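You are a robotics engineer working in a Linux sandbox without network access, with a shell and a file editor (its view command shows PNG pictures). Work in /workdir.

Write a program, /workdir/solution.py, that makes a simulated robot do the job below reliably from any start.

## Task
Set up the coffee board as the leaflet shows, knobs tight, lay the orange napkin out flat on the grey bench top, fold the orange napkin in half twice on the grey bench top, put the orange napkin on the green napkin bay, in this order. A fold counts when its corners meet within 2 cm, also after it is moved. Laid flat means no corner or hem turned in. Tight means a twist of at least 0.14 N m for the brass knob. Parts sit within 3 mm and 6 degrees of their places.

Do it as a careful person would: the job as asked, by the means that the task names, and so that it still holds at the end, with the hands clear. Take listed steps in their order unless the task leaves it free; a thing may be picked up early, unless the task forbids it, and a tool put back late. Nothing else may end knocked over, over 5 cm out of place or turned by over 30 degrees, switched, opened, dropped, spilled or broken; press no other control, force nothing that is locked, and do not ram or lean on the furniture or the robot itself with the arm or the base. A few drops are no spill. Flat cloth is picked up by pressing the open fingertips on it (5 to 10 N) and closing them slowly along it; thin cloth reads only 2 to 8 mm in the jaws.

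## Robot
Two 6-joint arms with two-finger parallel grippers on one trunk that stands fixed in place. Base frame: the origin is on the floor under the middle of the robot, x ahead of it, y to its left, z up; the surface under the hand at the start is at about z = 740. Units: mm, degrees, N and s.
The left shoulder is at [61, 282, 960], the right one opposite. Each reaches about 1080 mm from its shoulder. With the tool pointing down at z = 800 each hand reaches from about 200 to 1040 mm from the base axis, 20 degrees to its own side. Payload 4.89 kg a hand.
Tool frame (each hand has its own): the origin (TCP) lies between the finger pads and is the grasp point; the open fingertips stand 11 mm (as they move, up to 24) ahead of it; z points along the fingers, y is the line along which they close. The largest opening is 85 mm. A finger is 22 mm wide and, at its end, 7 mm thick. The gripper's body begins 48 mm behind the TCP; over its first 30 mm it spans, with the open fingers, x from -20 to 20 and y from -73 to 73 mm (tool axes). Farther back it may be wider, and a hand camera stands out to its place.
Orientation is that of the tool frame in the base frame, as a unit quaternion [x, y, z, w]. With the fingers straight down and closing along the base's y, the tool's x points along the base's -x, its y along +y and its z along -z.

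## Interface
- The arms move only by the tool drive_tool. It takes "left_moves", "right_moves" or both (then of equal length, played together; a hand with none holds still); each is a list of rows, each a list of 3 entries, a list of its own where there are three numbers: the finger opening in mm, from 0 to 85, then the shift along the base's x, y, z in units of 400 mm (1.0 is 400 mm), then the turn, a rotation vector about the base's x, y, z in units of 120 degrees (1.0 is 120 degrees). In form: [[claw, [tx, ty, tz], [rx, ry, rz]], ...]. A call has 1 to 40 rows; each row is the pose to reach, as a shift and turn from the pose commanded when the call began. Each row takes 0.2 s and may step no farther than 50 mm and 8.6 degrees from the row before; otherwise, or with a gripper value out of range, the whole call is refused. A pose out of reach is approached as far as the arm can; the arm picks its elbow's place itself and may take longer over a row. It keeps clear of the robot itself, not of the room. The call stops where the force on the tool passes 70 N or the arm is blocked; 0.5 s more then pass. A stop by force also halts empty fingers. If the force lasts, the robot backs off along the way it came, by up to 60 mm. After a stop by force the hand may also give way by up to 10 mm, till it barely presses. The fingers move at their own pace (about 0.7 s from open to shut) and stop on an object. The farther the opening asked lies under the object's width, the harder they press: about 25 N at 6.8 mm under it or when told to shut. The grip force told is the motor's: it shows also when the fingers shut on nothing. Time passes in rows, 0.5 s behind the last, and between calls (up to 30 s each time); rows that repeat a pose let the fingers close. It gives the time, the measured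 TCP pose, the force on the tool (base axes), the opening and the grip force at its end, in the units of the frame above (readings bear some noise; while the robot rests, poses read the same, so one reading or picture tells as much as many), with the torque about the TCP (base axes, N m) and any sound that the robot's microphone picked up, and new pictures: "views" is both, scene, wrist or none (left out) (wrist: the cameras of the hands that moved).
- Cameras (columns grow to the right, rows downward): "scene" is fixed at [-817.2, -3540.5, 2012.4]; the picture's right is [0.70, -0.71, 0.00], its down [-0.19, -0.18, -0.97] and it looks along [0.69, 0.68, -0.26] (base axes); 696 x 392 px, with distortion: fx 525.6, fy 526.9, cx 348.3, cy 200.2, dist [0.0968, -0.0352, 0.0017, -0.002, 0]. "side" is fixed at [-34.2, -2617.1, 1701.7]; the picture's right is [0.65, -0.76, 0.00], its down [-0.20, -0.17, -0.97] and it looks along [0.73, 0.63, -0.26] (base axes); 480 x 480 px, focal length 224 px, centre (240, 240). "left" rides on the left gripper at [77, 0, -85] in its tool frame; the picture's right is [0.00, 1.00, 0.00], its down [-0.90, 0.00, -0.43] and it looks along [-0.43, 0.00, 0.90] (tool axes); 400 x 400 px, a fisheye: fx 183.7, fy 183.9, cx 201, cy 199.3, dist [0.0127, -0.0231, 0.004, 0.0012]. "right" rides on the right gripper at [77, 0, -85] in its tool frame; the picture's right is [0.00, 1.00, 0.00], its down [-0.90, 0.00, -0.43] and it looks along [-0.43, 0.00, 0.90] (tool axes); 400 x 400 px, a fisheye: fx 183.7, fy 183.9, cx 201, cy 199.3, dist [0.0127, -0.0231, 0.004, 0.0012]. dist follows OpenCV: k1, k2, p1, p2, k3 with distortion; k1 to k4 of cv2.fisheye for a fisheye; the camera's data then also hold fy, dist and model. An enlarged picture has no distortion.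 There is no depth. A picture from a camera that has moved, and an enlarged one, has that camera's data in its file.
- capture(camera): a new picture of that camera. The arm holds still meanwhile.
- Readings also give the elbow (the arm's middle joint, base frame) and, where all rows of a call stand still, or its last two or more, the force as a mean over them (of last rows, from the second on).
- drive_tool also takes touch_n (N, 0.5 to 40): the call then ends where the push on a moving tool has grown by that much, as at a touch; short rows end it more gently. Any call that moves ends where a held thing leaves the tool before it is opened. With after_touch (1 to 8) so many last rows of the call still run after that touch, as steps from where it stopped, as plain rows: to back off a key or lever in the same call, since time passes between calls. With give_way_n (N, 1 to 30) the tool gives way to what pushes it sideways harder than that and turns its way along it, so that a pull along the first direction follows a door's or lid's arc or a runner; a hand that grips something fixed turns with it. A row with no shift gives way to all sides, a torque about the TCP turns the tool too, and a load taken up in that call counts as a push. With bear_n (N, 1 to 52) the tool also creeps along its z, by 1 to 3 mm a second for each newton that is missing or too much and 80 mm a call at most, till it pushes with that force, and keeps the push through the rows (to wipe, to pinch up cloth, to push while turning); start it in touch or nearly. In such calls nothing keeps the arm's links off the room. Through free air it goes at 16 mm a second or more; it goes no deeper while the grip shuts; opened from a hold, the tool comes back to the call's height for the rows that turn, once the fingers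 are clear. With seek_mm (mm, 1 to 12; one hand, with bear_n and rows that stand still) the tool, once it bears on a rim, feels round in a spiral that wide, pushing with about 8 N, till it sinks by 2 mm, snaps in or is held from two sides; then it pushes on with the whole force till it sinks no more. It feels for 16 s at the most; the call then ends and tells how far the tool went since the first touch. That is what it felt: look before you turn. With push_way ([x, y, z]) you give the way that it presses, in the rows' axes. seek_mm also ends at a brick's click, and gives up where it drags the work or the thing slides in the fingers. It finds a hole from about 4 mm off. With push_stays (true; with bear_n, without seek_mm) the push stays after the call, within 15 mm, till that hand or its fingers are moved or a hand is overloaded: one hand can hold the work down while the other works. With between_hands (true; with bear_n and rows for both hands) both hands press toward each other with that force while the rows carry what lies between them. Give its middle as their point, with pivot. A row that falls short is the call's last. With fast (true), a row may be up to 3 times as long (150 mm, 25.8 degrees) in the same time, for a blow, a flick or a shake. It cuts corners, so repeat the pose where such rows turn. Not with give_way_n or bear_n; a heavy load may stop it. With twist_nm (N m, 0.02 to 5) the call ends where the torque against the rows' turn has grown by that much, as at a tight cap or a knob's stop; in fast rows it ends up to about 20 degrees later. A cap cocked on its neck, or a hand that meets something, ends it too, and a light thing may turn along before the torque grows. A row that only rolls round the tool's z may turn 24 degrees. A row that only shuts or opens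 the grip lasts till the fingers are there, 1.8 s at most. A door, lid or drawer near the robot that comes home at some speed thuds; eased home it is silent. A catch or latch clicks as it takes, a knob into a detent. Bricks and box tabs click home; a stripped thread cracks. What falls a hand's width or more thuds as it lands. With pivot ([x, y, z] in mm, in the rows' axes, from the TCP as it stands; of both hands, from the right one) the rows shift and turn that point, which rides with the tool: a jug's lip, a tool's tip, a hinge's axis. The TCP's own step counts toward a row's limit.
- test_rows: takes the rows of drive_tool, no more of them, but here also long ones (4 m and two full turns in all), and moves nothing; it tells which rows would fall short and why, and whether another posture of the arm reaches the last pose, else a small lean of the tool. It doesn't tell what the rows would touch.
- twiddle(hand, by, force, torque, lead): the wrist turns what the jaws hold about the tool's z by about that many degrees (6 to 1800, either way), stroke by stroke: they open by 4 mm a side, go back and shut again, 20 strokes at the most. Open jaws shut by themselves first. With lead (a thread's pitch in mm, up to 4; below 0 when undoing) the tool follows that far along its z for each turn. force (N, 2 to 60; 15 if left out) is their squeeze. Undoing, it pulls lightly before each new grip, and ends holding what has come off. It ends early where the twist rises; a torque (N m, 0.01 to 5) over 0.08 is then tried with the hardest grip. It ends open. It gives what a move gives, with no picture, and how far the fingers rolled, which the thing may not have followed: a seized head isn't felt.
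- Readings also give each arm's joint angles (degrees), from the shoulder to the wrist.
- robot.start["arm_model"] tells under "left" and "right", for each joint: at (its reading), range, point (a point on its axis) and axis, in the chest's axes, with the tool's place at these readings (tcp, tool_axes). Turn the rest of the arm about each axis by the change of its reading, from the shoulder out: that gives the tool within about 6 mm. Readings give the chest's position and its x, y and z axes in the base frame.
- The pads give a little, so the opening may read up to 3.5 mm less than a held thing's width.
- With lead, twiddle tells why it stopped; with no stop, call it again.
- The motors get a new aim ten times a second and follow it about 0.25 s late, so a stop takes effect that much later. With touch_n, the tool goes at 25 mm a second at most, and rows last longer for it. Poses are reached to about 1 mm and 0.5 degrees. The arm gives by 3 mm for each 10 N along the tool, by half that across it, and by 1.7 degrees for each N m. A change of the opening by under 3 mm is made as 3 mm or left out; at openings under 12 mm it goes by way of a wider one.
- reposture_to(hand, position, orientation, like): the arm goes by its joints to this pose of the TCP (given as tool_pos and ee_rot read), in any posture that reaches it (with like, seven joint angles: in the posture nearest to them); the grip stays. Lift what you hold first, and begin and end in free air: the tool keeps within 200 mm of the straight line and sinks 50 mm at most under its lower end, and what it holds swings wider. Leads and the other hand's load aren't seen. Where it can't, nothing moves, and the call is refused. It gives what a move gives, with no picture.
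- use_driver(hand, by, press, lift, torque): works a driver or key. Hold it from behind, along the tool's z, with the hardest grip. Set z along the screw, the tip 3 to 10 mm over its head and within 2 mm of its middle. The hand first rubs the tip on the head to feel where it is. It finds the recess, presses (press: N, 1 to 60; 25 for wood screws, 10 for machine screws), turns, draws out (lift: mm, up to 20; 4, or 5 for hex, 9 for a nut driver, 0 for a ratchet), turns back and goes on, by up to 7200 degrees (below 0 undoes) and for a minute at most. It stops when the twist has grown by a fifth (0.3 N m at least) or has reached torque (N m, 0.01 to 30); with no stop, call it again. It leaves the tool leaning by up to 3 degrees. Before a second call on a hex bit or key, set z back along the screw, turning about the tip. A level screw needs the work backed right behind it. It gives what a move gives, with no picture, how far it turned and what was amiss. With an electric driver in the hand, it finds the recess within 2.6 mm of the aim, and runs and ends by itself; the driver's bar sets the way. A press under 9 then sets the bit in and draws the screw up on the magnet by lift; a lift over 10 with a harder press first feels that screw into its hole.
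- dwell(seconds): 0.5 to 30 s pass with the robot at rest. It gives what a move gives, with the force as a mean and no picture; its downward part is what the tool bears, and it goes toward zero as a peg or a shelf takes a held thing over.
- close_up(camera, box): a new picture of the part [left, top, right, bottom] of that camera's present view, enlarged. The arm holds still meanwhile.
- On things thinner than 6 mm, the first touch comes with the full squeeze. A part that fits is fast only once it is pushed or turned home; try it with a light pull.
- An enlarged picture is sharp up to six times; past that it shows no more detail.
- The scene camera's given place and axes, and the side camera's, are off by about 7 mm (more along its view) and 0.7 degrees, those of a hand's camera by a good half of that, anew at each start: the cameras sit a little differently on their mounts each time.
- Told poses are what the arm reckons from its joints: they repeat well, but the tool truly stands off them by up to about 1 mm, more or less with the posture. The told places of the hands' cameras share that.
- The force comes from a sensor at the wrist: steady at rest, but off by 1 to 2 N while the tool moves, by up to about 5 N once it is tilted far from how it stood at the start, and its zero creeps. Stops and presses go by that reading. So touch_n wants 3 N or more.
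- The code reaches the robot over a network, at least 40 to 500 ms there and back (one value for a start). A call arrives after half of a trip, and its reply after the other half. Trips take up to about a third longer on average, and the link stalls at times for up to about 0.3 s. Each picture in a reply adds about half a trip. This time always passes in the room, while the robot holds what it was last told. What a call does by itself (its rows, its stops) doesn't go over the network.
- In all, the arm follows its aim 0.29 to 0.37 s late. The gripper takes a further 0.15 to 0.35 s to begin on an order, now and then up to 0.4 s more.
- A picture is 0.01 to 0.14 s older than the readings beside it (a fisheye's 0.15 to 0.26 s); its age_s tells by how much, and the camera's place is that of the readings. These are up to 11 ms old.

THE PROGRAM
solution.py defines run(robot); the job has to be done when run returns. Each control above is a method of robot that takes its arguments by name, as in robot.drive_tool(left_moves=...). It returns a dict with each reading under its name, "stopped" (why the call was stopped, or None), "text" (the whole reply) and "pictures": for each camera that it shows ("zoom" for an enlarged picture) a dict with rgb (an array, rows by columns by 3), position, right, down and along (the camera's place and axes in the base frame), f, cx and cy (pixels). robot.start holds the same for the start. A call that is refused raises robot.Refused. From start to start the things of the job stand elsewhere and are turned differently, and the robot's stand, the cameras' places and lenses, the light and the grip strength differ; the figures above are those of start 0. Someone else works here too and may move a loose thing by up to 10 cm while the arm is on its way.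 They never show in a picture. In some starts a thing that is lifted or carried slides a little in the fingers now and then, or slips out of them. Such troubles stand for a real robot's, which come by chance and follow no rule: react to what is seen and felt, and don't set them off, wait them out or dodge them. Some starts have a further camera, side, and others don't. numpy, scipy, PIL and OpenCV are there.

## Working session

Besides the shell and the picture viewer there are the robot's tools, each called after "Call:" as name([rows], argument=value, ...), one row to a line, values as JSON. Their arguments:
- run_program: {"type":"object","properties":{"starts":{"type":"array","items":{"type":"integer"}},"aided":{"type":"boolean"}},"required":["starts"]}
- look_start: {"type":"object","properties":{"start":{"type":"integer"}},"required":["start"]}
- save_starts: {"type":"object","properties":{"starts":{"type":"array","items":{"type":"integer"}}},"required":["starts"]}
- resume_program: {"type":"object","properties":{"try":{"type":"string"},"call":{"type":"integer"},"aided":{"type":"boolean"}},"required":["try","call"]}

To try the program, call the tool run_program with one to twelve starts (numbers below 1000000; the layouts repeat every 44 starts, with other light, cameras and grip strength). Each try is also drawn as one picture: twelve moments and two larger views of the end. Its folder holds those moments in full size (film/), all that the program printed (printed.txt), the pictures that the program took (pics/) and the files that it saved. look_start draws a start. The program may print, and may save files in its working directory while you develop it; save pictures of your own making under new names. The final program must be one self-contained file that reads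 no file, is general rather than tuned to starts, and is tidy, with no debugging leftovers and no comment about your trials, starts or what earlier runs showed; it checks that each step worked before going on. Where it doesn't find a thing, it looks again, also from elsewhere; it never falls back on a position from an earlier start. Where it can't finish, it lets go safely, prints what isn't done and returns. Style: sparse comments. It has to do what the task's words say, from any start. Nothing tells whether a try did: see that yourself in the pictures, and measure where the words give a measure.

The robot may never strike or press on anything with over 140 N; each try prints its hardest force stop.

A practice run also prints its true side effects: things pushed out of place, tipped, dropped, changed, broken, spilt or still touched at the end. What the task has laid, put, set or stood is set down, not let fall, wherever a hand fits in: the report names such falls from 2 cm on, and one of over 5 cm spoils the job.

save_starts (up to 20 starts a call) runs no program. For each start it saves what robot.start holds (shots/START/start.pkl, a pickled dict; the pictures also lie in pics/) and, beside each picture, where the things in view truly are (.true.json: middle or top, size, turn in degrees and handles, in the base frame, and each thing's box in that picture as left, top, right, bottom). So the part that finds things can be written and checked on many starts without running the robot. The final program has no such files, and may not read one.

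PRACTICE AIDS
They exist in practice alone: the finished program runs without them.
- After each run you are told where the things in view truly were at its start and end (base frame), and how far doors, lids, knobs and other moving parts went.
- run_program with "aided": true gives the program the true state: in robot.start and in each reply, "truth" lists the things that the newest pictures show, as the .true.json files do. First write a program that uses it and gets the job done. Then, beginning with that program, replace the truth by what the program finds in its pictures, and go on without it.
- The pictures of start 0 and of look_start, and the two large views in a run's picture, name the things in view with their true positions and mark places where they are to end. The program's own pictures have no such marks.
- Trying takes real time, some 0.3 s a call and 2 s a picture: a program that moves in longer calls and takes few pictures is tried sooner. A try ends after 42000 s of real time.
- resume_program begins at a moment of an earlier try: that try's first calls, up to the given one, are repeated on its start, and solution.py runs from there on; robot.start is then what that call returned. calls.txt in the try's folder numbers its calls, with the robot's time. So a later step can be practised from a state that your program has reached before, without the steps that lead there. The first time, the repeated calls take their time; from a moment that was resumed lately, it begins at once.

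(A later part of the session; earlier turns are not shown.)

```bash
cd /workdir && wc -l src/*.py && ls dev runs | head -150
```

```text
   218 src/a_core.py
   159 src/b_view.py
   157 src/c_fit.py
   147 src/d_things.py
   221 src/e_scene.py
    98 src/f_moves.py
   369 src/g_board.py
   300 src/h_cloth.py
   313 src/i_napkin.py
    78 src/j_job.py
  2060 total
dev:
F.npy
c1.py
c10.py
c11.py
c12.py
c13.py
c14.py
c2.py
c3.py
c4.py
c5.py
c6.py
c7.py
c8.py
c9.py
cam.py
cl.py
col.py
cx.py
devhead.py
ed.py
f1.py
f2.py
f3.py
f4.py
f5.py
full.py
g1.py
g2.py
ha.py
ha2.py
k1.py
k2.py
k3.py
k4.py
last.sh
lay.py
leaf.py
leaflets.pkl
lib.py
m.png
m0.png
m2.png
m4.png
m8.png
mb.py
mg.py
mk.sh
mont.py
mounts.pkl
mp.py
n1.py
naph.py
naps.py
nl.sh
ns.py
old_cloth.py
ov.py
p1.py
pf.py
pf2.py
pf3.py
pf4.py
q1.py
reach.py
s1.py
shim.py
states.py
sumb.sh
t1.py
t2.py
t3.py
td.py
tl.py
x0.py
x1.py
xb.py

runs:
004_start0
005_start0
005_start1
005_start2
005_start7
006_start0
007_start10
008_start19
008_start2
008_start33
008_start43
009_start130
009_start174
009_start218
009_start262
009_start306
009_start350
009_start42
009_start86
010_start14
010_start21
010_start31
010_start42
010_start6
011_start0
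011_start1
011_start3
011_start5
012_start5
013_start12
013_start15
013_start4
013_start8
014_start0
014_start15
015_start0
015_start15
015_start3
016_start0
016_start1
016_start15
016_start2
016_start4
016_start5
016_start6
016_start7
017_start0
017_start11
017_start35
017_start4
017_start5
017_start6
017_start9
018_start33
019_start11
020_start11
021_start11
022_start11
023_start11
024_start11
025_start11
026_start11
027_start11
028_start11
029_start11
030_start11
031_start11
032_start11
033_start11
034_start11
```

```bash
cd /workdir && cat src/a_core.py src/j_job.py
```

```text
"""Sets up the coffee board, then flattens, folds and stows the napkin, by wrist cameras and touch."""
import itertools
import re

import cv2
import numpy as np
from scipy import ndimage, optimize
from scipy.spatial.transform import Rotation as Rot

UP = np.array([0.0, 0.0, 1.0])
DOWN = Rot.from_quat([0, 1, 0, 0])
LENS = np.array([77.0, 0.0, -85.0])
BENCH = 740.0


class Trouble(Exception):
    """A step did not work, but may if it is tried again."""


class Lost(Exception):
    """The job cannot be finished."""


# ---------------------------------------------------------------- geometry

def norm(v):
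    return np.linalg.norm(v, axis=-1)


def unit(v):
    v = np.asarray(v, float)
    return v / (norm(v)[..., None] + 1e-12)


def wrap(angle, period=360.0):
    return (angle + period / 2) % period - period / 2


def heading(v):
    return np.degrees(np.arctan2(v[1], v[0]))


def way(angle):
    a = np.radians(angle)
    return np.stack([np.cos(a), np.sin(a), np.zeros_like(a)], -1)


def at(p, z):
    return np.array([p[0], p[1], z], float)


def spin(angle):
    return Rot.from_euler("z", angle, degrees=True)


def frame(yaw, tilt=0.0, roll=0.0):
    """Tool orientation: the camera faces yaw, and the fingers lean that way by tilt."""
    return spin(yaw) * Rot.from_euler("y", -tilt, degrees=True) * DOWN * spin(roll)


# ---------------------------------------------------------------- arms

def tip(opening):
    """How far the fingertips stand ahead of the TCP."""
    return np.sqrt(57.15 ** 2 - (opening / 2 - 5) ** 2) - 32.2


class Hand:
    def __init__(self, bot, name):
        self.bot, self.name = bot, name
        self.side = 1 if name == "left" else -1
        model = bot.now["arm_model"][name]
        point, axis = np.array(model["point"]), np.array(model["axis"])
        self.base = point[0] + np.array(bot.now["chest position"])
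        flat = point - np.outer(point @ axis[1], axis[1])
        self.span = norm(flat[3] - flat[1]) + norm(flat[4] - flat[3])
        self.offset = abs((point[6] - point[0]) @ axis[1])
        self.link = abs((point[6] - point[5]) @ axis[5])
        self.length = abs((np.array(model["tcp"]) - point[5]) @ axis[6])
        self.turn = np.array([heading(self.rot.apply([-1, 0, 0])), 0.0, 0.0])
        self.claw = 85.0
        self.mount, self.white = np.zeros(6), None

    @property
    def pos(self):
        return np.array(self.bot.now[self.name + "_tool_pos"], float)

    @property
    def rot(self):
        return Rot.from_quat(self.bot.now[self.name + "_ee_rot"])

    @property
    def width(self):
        return self.bot.now[self.name + "_gripper_width"]

    @property
    def force(self):
        return np.array(self.bot.now[self.name + "_contact_force"], float)

    @property
    def other(self):
        return self.bot.right if self.side > 0 else self.bot.left

    def posture(self, pos, rot):
        """Reach to spare (mm), last joint's angle, wrist's side bend and the first wrist joint's place."""
        x, _, z = rot.as_matrix().T
        wrist = pos - self.length * z - self.base
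        swing = heading(wrist) + self.side * np.degrees(np.arcsin(min(1.0, self.offset / norm(wrist[:2]))))
        ahead, across = way(swing), way(swing + 90)
        link = unit(np.cross(z, across))
        joint = wrist - self.link * link
        stretch = np.hypot(joint @ ahead, joint[2])
        roll = np.degrees(np.arctan2(np.cross(-link, x) @ z, -link @ x))
        bend = np.degrees(np.arcsin(z @ across))
        return min(self.span - stretch, stretch - 230), roll, bend, self.base + joint - (joint @ across) * across

    def reaches(self, pos, turn, spare=6.0):
        slack, roll, bend, _ = self.posture(np.asarray(pos, float), frame(*turn))
        return slack > spare and abs(roll) < 170 and abs(bend) < 62

    def unwound(self, start, turn0, pos, turn):
        """The yaw to turn to, counted the way round that the last joint allows."""
        best = None
        for extra in (0, 360, -360):
            goal = np.array([turn0[0] + wrap(turn[0] - turn0[0]) + extra, turn[1], turn[2]])
            rolls = [self.posture(start + (pos - start) * s, frame(*(turn0 + (goal - turn0) * s)))[1]
                     for s in np.linspace(0, 1, 9)]
            worst = np.abs(np.degrees(np.unwrap(np.radians(rolls)))).max()
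            if best is None or worst < best[0] - 1:
                best = (worst, goal)
        return best[1]

    def plan(self, stops, step=48.0, rows=None):
        """Rows through the stops; a stop is (position, turn or None, opening or None)."""
        pos, turn, out = self.pos, self.turn.copy(), []
        lag = (self.rot * frame(*turn).inv()).as_rotvec()
        for k, stop in enumerate(stops):
            goal, aim, claw = (list(stop) + [None, None])[:3]
            goal = pos if goal is None else np.asarray(goal, float)
            aim = turn if aim is None else self.unwound(pos, turn, goal, (list(aim) + [0.0, 0.0])[:3])
            self.claw = self.claw if claw is None else float(np.clip(claw, 0, 85))
            change = np.abs(aim - turn)
            upright = max(abs(aim[1]), abs(turn[1])) < 1e-6 and norm(goal - pos) < 1e-6 and not lag.any()
            angle = np.hypot(change[0] + change[2], change[1]) + np.degrees(norm(lag))
            n = int(max(1, np.ceil(norm(goal - pos) / step), np.ceil(angle / (22 if upright else 8.3))))
            n = rows[k] if rows else n
            for s in np.arange(1, n + 1) / n:
                out.append((self.claw, pos + (goal - pos) * s,
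                            Rot.from_rotvec(lag * (1 - s)) * frame(*(turn + (aim - turn) * s))))
            pos, turn, lag = goal, aim, np.zeros(3)
        self.turn = turn
        return out

    def go(self, *stops, step=48.0, **options):
        return self.bot.drive({self: self.plan(stops, step)}, **options)

    def shift(self, by, rows=1, claw=None, **options):
        """A straight move counted from the commanded pose, for use in contact."""
        self.claw = self.claw if claw is None else float(np.clip(claw, 0, 85))
        moves = [[self.claw, list(np.asarray(by, float) * k / rows / 400), [0, 0, 0]] for k in range(1, rows + 1)]
        return self.bot.call("drive_tool", **{self.name + "_moves": moves}, **options)

    def grip(self, claw):
        self.shift([0, 0, 0], 2, claw)
        return self.width


class Bot:
    def __init__(self, robot):
        self.robot, self.now = robot, dict(robot.start)
        self.left, self.right = Hand(self, "left"), Hand(self, "right")
        self.hands = (self.left, self.right)

    def call(self, name, **arguments):
        try:
            reply = getattr(self.robot, name)(**arguments)
        except self.robot.Refused as refusal:
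            raise Trouble(f"the robot refused {name}: {refusal}") from refusal
        self.now.update(reply)
        trace(self, name, arguments, reply)  #dev
        return reply

    def drive(self, plans, **options):
        """Plays planned rows of one or both hands, in as few calls as the limits allow."""
        base = {hand: (hand.pos, hand.rot) for hand in plans}
        total, first = max(len(rows) for rows in plans.values()), 0
        while True:
            moves, last = {hand: [] for hand in plans}, first
            while last < total and last - first < 40:
                rows = {hand: rows[min(last, len(rows) - 1)] for hand, rows in plans.items()}
                turns = {hand: (row[2] * base[hand][1].inv()).as_rotvec(degrees=True) for hand, row in rows.items()}
                if max(norm(t) for t in turns.values()) > 168:
                    break
                for hand, row in rows.items():
                    moves[hand].append([row[0], list((row[1] - base[hand][0]) / 400), list(turns[hand] / 120)])
                last += 1
            reply = self.call("drive_tool", **{hand.name + "_moves": rows for hand, rows in moves.items()}, **options)
            if last >= total or reply["stopped"]:
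                return reply
            base = {hand: rows[min(last, len(rows)) - 1][1:] for hand, rows in plans.items()}
            first = last

    def together(self, left, right, step=48.0, **options):
        """Both hands pass their stops at the same moments."""
        counts = []
        for k in range(1, len(left) + 1):
            lengths = []
            for hand, stops in zip(self.hands, (left, right)):
                kept = hand.turn, hand.claw
                before = len(hand.plan(stops[:k - 1], step))
                hand.turn, hand.claw = kept
                lengths.append(len(hand.plan(stops[:k], step)) - before)
                hand.turn, hand.claw = kept
            counts.append(max(lengths))
        return self.drive({self.left: self.left.plan(left, rows=counts),
                           self.right: self.right.plan(right, rows=counts)}, **options)


# ---------------------------------------------------------------- the whole job

def move_holder(scene, rests):
    """Stands the empty post holder on the handiest of these places; tells where it was taken from."""
    holder, origin, tilts = scene.one(HOLDER), None, (0, 15, 30)
    for _ in range(6):
        options = [(*pairing(HOLDER, grips(scene, hand, holder, holder.place, tilts), grips(scene, hand, holder, rest, tilts)), hand, rest)
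                   for hand in scene.bot.hands for rest in rests]
        _, *turns, hand, rest = min(options, key=lambda option: option[0], default=(0, None, None))
        if not turns:
            break
        try:
            park(scene, hand.other)
            if take(scene, hand, holder, turns[0]):
                origin = origin or holder.place
                set_down(scene, hand, holder, rest, turns[1][0])
                holder.place = pinpoint(hand, HOLDER, holder.place, 8, True) or holder.place
                log('holder at', holder.place.pos, holder.place.yaw, 'for', rest.pos, rest.yaw, 'from', origin.pos, origin.yaw)  #dev
                if norm(holder.place.pos - rest.pos) < 15:
                    return origin
        except Trouble as trouble:
            log(' trouble', trouble)  #dev
            make_safe(scene, hand, holder)
    raise Lost("the post holder could not be moved")


def clear_bench(scene):
    """Sets the post holder aside if it stands where the napkin is to lie; tells where it stood."""
    holder, line = scene.one(HOLDER), scene.front + 350
    look_over(scene, scene.bot.right, holder.place.pos - [60, 0, 0])
    scene.note_cloth(picture(scene.bot.right))
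    place = pinpoint(scene.bot.right, HOLDER, holder.place, 12, True)
    if place is None:
        refind(scene, holder)
    else:
        holder.place = place
    depth = np.ptp(holder.place.world(HOLDER.shell)[:, 0]) / 2
    if holder.place.pos[0] - depth > line:
        return None
    spots = [at((line + depth + 10, holder.place.pos[1] - by), BENCH) for by in range(0, 250, 50)]
    return move_holder(scene, [Place(spot, holder.place.yaw) for spot in spots if scene.room_for(holder, spot, holder.place.yaw) > 15])


def let_go(scene):
    """Lowers whatever a hand still holds until it bears, opens the hand and takes it up."""
    for hand in scene.bot.hands:
        if hand.claw <= hand.width - 0.7 and hand.pos[2] < 1150:
            hand.go((at(hand.pos, BENCH + 30),), step=5, touch_n=5)
        hand.grip(min(hand.width + 16, 85))
        hand.go((at(hand.pos, max(hand.pos[2], 1000)),), (None, (0, 0), 85), step=20)


def run(robot):
    scene, home = Scene(Bot(robot)), None
    undone = ["setting up the coffee board", "laying the napkin flat, folding it and putting it on its bay"]
    try:
        survey(scene)
        set_up_board(scene)
        board_done(scene)  #dev
        undone.pop(0)
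        home = clear_bench(scene)
        fold_and_stow(scene)
        log('NAPKIN DONE', scene.bot.now['time'])  #dev
        undone.pop(0)
    except (Trouble, Lost) as reason:
        log('TROUBLE', repr(reason))  #dev
        print(f"Not done: {'; '.join(undone)} ({reason}).")
        let_go(scene)
    try:
        if home is not None:
            scene.cloth = np.zeros((0, 3))
            move_holder(scene, [home])
        for hand in scene.bot.hands:
            park(scene, hand)
    except (Trouble, Lost) as reason:
        log('TROUBLE', repr(reason))  #dev
        print(f"Not done: tidying up ({reason}).")
        let_go(scene)
```

```bash
cd /workdir && cat src/h_cloth.py
```

```text
# ---------------------------------------------------------------- seeing cloth

SIDE = 272.0
QUARTERS = np.array([(-1, 1, 0), (1, 1, 0), (1, -1, 0), (-1, -1, 0)], float)  # near left, far left, far right, near right


def largest(mask):
    labels, count = ndimage.label(ndimage.binary_opening(mask))
    return ndimage.binary_fill_holes(labels == np.bincount(labels[labels > 0]).argmax()) if count else labels > 0


class Sheet:
    """The napkin as some pictures show it, laid out on the level that it lies on."""

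    def __init__(self, scene, views, centre, reach=330, board=None):
        self.views, self.grid = views, Grid.around(centre, reach, 1.5)
        self.level = BENCH + (12 if board else 2)
        points = self.grid.points(self.level)
        ground = np.abs(board.place.local(points) - BAY)[..., :2].max(-1) < 88 if board else points[..., 0] > scene.front + 5
        seen = [scene.open_to(view, points, [board]) & ground for view in views]
        self.masks = [largest(known & (likeness(view.tones(points), "orange") > 0.9)) for view, known in zip(views, seen)]
        self.mask = largest(np.any(self.masks, 0) & np.all([mask | ~known for mask, known in zip(self.masks, seen)], 0))
        self.share = self.mask.sum() * (self.grid.pitch / SIDE) ** 2
        if self.share < 0.04:
            raise Trouble("the napkin is not where it was")
        fringe = ndimage.binary_dilation(self.mask, iterations=2)
        self.overhangs, self.cut = (fringe & ~ground).sum() > 10, (fringe & ground & ~np.any(seen, 0)).sum() > 10
        self.depths = ndimage.distance_transform_edt(self.mask) * self.grid.pitch
        self.middle = at(points[self.mask].mean(0), BENCH)
        cells = max(cv2.findContours(self.mask.astype(np.uint8), cv2.RETR_EXTERNAL, cv2.CHAIN_APPROX_NONE)[0], key=len)[:, 0]
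        line = self.grid.place(ndimage.gaussian_filter1d(cells[:, ::-1].astype(float), 1.0, 0, mode="wrap"), BENCH)
        run = np.cumsum(norm(line - np.roll(line, 1, 0)))
        line = np.column_stack([np.interp(np.arange(0, run[-1], 2.0), run, c, period=run[-1]) for c in line.T])
        self.outline = line if np.cross(line, np.roll(line, -1, 0))[:, 2].sum() > 0 else line[::-1]
        centre, size, angle = cv2.minAreaRect(line[:, :2].astype(np.float32))
        self.place = Place(at(centre, BENCH), wrap(angle, 90))
        self.size = np.array(size[::-1] if round((angle - self.place.yaw) / 90) % 2 else size)

    def depth(self, points):
        """How far points lie inside the outline."""
        return self.grid.read(self.depths, np.reshape(points, (-1, 3)))

    def angles(self, span):
        """The outline's inner angle at each of its points, between its neighbours this far away."""
        ahead, behind = (np.roll(self.outline, by, 0) - self.outline for by in (-span // 2, span // 2))
        return (heading(behind.T) - heading(ahead.T)) % 360

    def tips(self):
        """Where on the outline it comes to a point, and at what angle."""
        angles = (self.angles(16) + self.angles(40)) / 2
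        index = np.flatnonzero((angles < 150) & (angles <= ndimage.minimum_filter1d(angles, 25, mode="wrap")))
        return index, angles[index]

    def corner(self, guess, outward):
        """The farthest point of the cloth in that direction near the guess; two pictures give its height."""
        found = []
        for view, mask in zip(self.views, self.masks):
            points = self.grid.place(np.argwhere(mask), self.level)
            points = points[norm((points - guess)[:, :2]) < 50]
            if len(points):
                far = points @ outward
                point = points[far > far.max() - 1.5].mean(0) + 0.7 * outward
                if view.shows(ring(point, 7, 8)).all():
                    found.append((point, (view.eye - point) / (view.eye[2] - self.level)))
        if not found:
            raise Trouble("a corner of the napkin is hidden")
        (a, up_a), (b, up_b) = found[0], found[-1]
        rise = np.clip((a - b) @ (up_b - up_a) / ((up_b - up_a) @ (up_b - up_a) + 1e-3), -1, 25)
        return (a + b + rise * (up_a + up_b)) / 2

    def corners(self):
        outwards = unit(self.place.rot.apply(QUARTERS))
        return np.array([self.corner(self.outline[(self.outline @ outward).argmax()], outward) for outward in outwards])

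    def squareness(self):
        """The shortest side, and the bluntest corner's angle."""
        index = (self.outline @ self.place.rot.apply(QUARTERS).T).argmax(0)
        corners = self.outline[index]
        return norm(corners - np.roll(corners, 1, 0)).min(), self.angles(30)[index].max()


# ---------------------------------------------------------------- moving the hands on cloth

def fingertips(point, height=0.0, opening=0.0):
    """The TCP that puts the upright fingertips this high over a point of the bench."""
    return at(point, BENCH + height + tip(opening))


def bulk(hand, pos, turn, opening=0.0):
    """The hand, wrist and forearm as balls (x, y, z, radius)."""
    rot, half = frame(*turn), opening / 2
    balls = np.array([(0, 0, 10, 14 + half), (0, 0, -35, 36 + half), (0, 32, -70, 40), (0, -32, -70, 40), (-35, 0, -100, 28),
                      (45, 0, -100, 28), (80, 0, -100, 26), (0, 0, -150, 48), (0, 0, -hand.length, 64)], float)
    balls[:, :3] = rot.apply(balls[:, :3]) + pos
    joint = hand.posture(pos, rot)[3]
    back = unit(hand.base + 450 * UP - joint)
    arm = [(*point, 62) for point in ((joint + balls[-1, :3]) / 2, joint, joint + 110 * back, joint + 220 * back)]
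    return np.r_[balls, arm]


def hands_apart(poses, opening):
    """The gap between the two arms in these poses."""
    a, b = (bulk(hand, pos, turn, opening) for hand, (pos, turn) in poses.items())
    return (norm(a[:, None, :3] - b[:, :3]) - a[:, None, 3] - b[:, 3]).min()


def arm_room(scene, hand, pos, turn):
    """The gap between the wrist or forearm and the nearest thing."""
    balls = bulk(hand, pos, turn)[7:]
    return min((np.hypot(*np.maximum(thing.gaps(balls[:, :3]), 0)) - balls[:, 3:]).min() for thing in scene.things)


def move(stops, **options):
    """Takes one hand or both through their stops, and makes sure that they got there."""
    hand = next(iter(stops))
    reply = hand.bot.together(*map(stops.get, hand.bot.hands), **options) if len(stops) == 2 else hand.go(*stops[hand], **options)
    guarded(reply)
    for hand, own in stops.items():
        goals = [stop[0] for stop in own if stop[0] is not None]
        if goals and norm(hand.pos - goals[-1]) > 12:
            log('SHORT', hand.name, hand.pos, goals[-1], hand.turn, hand.bot.now[hand.name + '_joint angles'], reply['text'][-300:])  #dev
            raise Trouble(f"the {hand.name} hand did not get to its place")


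def bring(scene, poses, opening):
    """Brings one hand or both to poses (position, turn); a hand with none makes way."""
    for hand in poses if len(poses) == 1 else ():
        if abs(hand.other.pos[1] - poses[hand][0][1]) < 400 or abs(hand.other.pos[1] - hand.pos[1]) < 250:
            park(scene, hand.other)
    move({hand: way_to(scene, hand, pos, turn, opening) for hand, (pos, turn) in poses.items()})


def look(scene, reach=240):
    """Finds the napkin on the bench, with one camera on either side above it."""
    spots = [(scene.front + 170, scene.one(BOARD).place.pos[1] + y) for y in (-400, -650, -150, 100)]
    for _ in range(8):
        centre = at(scene.napkin, BENCH)
        above = at(np.maximum(centre + [20, 0, 0], [scene.front + 100, -np.inf, 0]), 1040)
        bring(scene, {hand: (within_reach(hand, above + [0, 150 * hand.side, 0], (0, 0)), (0, 0)) for hand in scene.bot.hands}, 85)
        try:
            sheet = Sheet(scene, [close_up(hand, ring(centre, reach)) for hand in scene.bot.hands], centre, reach + 90)
            scene.napkin = sheet.middle
            if not sheet.cut or reach > 300:
                return sheet
        except Trouble:
            if reach > 300:
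                scene.napkin, spots = spots[0], spots[1:] + spots[:1]
        reach = min(reach + 110, 320)
    raise Lost("the napkin is not to be found on the bench")


def touch_down(scene, pins, opening, height=50):
    """Stands the fingertips just over the cloth; pins gives each hand its point and yaw."""
    bring(scene, {hand: (fingertips(point, height), (yaw, 0)) for hand, (point, yaw) in pins.items()}, opening)
    move({hand: [(fingertips(point, 3, opening),), (None,)] for hand, (point, _) in pins.items()}, step=20)


def bear(paths, force):
    """Presses down along paths of (opening, level shift, turn)."""
    for hand, rows in paths.items():
        hand.claw, hand.turn[0] = float(rows[-1][0]), hand.turn[0] + rows[-1][2]
    moves = {hand.name + "_moves": [[float(claw), list(at(shift, 0) / 400), [0, 0, turn / 120]] for claw, shift, turn in rows]
             for hand, rows in paths.items()}
    guarded(hand.bot.call("drive_tool", **moves, bear_n=force))


def lift_off(hands, height=60):
    move({hand: [(hand.pos + 14 * UP,), (hand.pos + height * UP,)] for hand in hands}, step=15)


def ramp(count):
    """Shares of a move in so many steps, with a rest before and after."""
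    count = int(np.clip(np.ceil(count), 1, 35))
    return np.r_[0, 0, 0, np.arange(1, count + 1) / count, 1, 1]


def slide(scene, sheet, centre, goal, turn=0.0, hand=None):
    """Presses on the napkin and takes it along: its point centre goes to the goal, and it turns about it."""
    centre, goal = at(centre, BENCH), at(goal, BENCH)
    count = int(norm(goal - centre) / 330) + 1
    best = (-np.inf,)
    spots = sheet.grid.points(BENCH)[::5, ::5][sheet.mask[::5, ::5]]
    ends = goal + spin(turn).apply(spots - centre)
    lead = (spots - sheet.middle) @ (goal - centre) / (norm(goal - centre) + 3 * abs(turn) + 1e-6)
    for yaw in np.arange(-75, 91, 15.0):
        firm = np.min([sheet.depth(spots + by * way(yaw + 90)) for by in (-44, 44)], 0)
        merit = 4 * np.minimum(firm, 24) + 0.3 * lead - 0.2 * norm(spots - sheet.middle) - abs(yaw + turn / 2) / 30
        merit -= 5 * np.maximum(scene.front + 22 + 44 * abs(way(yaw + turn)[1]) - ends[:, 0], 0)
        best = max(best, (merit.max(), yaw, merit.argmax()))
    _, yaw, k = best
    ways = [(spots[k], yaw), (ends[k], yaw + turn)]
    hand = hand or max(scene.bot.hands, key=lambda hand: min(hand.posture(fingertips(p), frame(y))[0] for p, y in ways))
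    touch_down(scene, {hand: ways[0]}, 80, 75)
    for part in range(count):
        shares = (part + ramp(max(norm(ends[k] - spots[k]) / 10, abs(turn) / 6) / count)) / count
        path = [centre + (goal - centre) * s + spin(turn * s).apply(spots[k] - centre) for s in shares]
        bear({hand: [(80, point - path[0], turn * (s - shares[0])) for point, s in zip(path, shares)]}, 4)
    lift_off([hand])
    scene.napkin, scene.hems = goal + spin(turn).apply(sheet.middle - centre), scene.hems + turn


def pull(scene, points, goals, force=5):
    """Both hands press on the napkin and draw two of its points to their goals."""
    hands = scene.bot.hands
    touch_down(scene, {hand: (point, 0) for hand, point in zip(hands, points)}, 16)
    shares = ramp(norm(goals - points).max() / 4)
    bear({hand: [(16, s * shift, 0) for s in shares] for hand, shift in zip(hands, goals - points)}, force)
    log('  pull', norm(goals - points), [hand.force for hand in hands])  #dev
    lift_off(hands)


def dab(scene, hand, point, yaw=0.0, height=0.0):
    """Presses a corner down that stands up."""
    bring(scene, {hand: (fingertips(point, height + 50), (yaw, 0))}, 0)
    move({hand: [(fingertips(point, height + 14),), (fingertips(point, height + 5),), (None,)]}, step=14)
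    bear({hand: [(0, np.zeros(3), 0)] * 3}, 8)
    lift_off([hand], 50)


def has_cloth(hand):
    return hand.claw == 0 and 0.7 < hand.width < 14


def check_cloth(hands):
    if not all(map(has_cloth, hands)):
        raise Trouble("the napkin slipped out of the fingers")


def pinch(scene, nips, opening):
    """Gathers the cloth under the fingertips; the finger on the other hand's side stays, so as not to pull against it."""
    if len(nips) == 2:
        touch_down(scene, nips, opening)
    else:
        move({hand: [(fingertips(point, 40), None, opening), (None,), (None,), (fingertips(point, 3, opening),), (None,)]
              for hand, (point, _) in nips.items()}, step=20)
    claws = [opening] * 5 + list(range(opening - 4, 2, -4)) + [0] * 4
    bear({hand: [(claw, way(yaw - 90 * hand.side) * (opening - claw) / 2, 0) for claw in claws]
          for hand, (_, yaw) in nips.items()}, 7)
    move({hand: [(hand.pos + 14 * UP,), (None,)] for hand in nips}, step=7)
    log('  pinch', opening, [(hand.name, hand.width) for hand in nips])  #dev


def tauten(bot, most):
    """Draws the hands apart until the cloth between them is tight; tells how far they went in all."""
    across, before = unit(at(bot.left.pos - bot.right.pos, 0)), norm(bot.left.pos - bot.right.pos)
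    steps = np.linspace(0, most / 2, int(np.clip(most / 4, 2, 40)) + 1)[1:]
    bot.call("drive_tool", **{hand.name + "_moves": [[0, list(across * hand.side * step / 400), [0, 0, 0]] for step in steps]
                              for hand in bot.hands}, touch_n=3)
    log('  taut', before, norm(bot.left.pos - bot.right.pos), [(hand.width, hand.force[1]) for hand in bot.hands])  #dev
    return norm(bot.left.pos - bot.right.pos) - before


def carry(bot, stops, step=35.0):
    """Moves the cloth between the upright hands through stops (x, y, fingertip height), turning it to face ahead."""
    across, middle = at(bot.left.pos - bot.right.pos, 0), (bot.left.pos + bot.right.pos) / 2
    now, paths = np.r_[middle - fingertips((0, 0)), heading(across) - 90], {hand: [] for hand in bot.hands}
    first = now[3]
    for stop in stops:
        goal = np.r_[stop, 0]
        for state in np.linspace(now, goal, int(abs(now[3]) / 12) + 2)[1:]:
            for hand in bot.hands:
                point = at(state, 0) + hand.side * norm(across) / 2 * way(state[3] + 90)
                paths[hand].append((fingertips(point, state[2]), (hand.turn[0] + state[3] - first, 0)))
        now = goal
    move({hand: path + [(None,)] for hand, path in paths.items()}, step=step)


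def draw_back(hands):
    """Draws the open fingers out lengthwise, and takes the hands up and upright."""
    backs = {hand: hand.pos - hand.rot.apply(50 * UP) for hand in hands}
    move({hand: [(back,)] for hand, back in backs.items()}, step=12)
    move({hand: [(at(back, max(back[2], 900)),), (at(back, max(back[2], 960)), (0, 0, 0))] for hand, back in backs.items()})


# ---------------------------------------------------------------- gripping cloth by its faces

def sidelong(hand, point, height, flip=0.0, opening=0.0):
    """The stop that puts the lower pad's tip there, the hand lying along the bench's edge; flip 1 turns it over."""
    turn = (-hand.side * (76 + 28 * flip), 62 - 7 * flip, -hand.side * (90 + 165 * flip))
    below = frame(*turn[:2]).apply([opening / 2, 0, tip(opening)])
    return at(point, BENCH + height) - below, turn, opening


def scoop(scene, corners, depth):
    """Takes corners that hang over the bench's front edge between the pads; tells where the pads' tips are."""
    tips = {hand: np.array([scene.front - 13, corner[1] - hand.side * depth, BENCH]) for hand, corner in corners.items()}
    clear = {hand: point + [0, hand.side * (depth + 25), 0] for hand, point in tips.items()}
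    halfway = {hand: (at(point + [20, 45 * hand.side, 0], 900), (-41 * hand.side, 25, -45 * hand.side)) for hand, point in clear.items()}
    bring(scene, halfway, 72)
    move({hand: [sidelong(hand, point, 50, 0, 72), (None,)] for hand, point in clear.items()}, step=40)
    move({hand: [sidelong(hand, clear[hand], -44, 0, 72), sidelong(hand, point, -44, 0, 72), (None,)]
          for hand, point in tips.items()}, step=15)
    move({hand: [sidelong(hand, point, 0, 0, 72), (None,)] +
          [sidelong(hand, point, 2, 0, opening) for opening in (60, 48, 36, 24, 12, 0, 0, 0, 0)]
          for hand, point in tips.items()}, step=8)
    log('  scoop', [(hand.width, hand.force) for hand in tips])  #dev
    if not all(map(has_cloth, tips)):
        move({hand: [sidelong(hand, point, 0, 0, 72)] * 4 + [sidelong(hand, point, -30, 0, 72)] for hand, point in tips.items()}, step=15)
        raise Trouble("a corner of the napkin missed the pads")
    return tips
```

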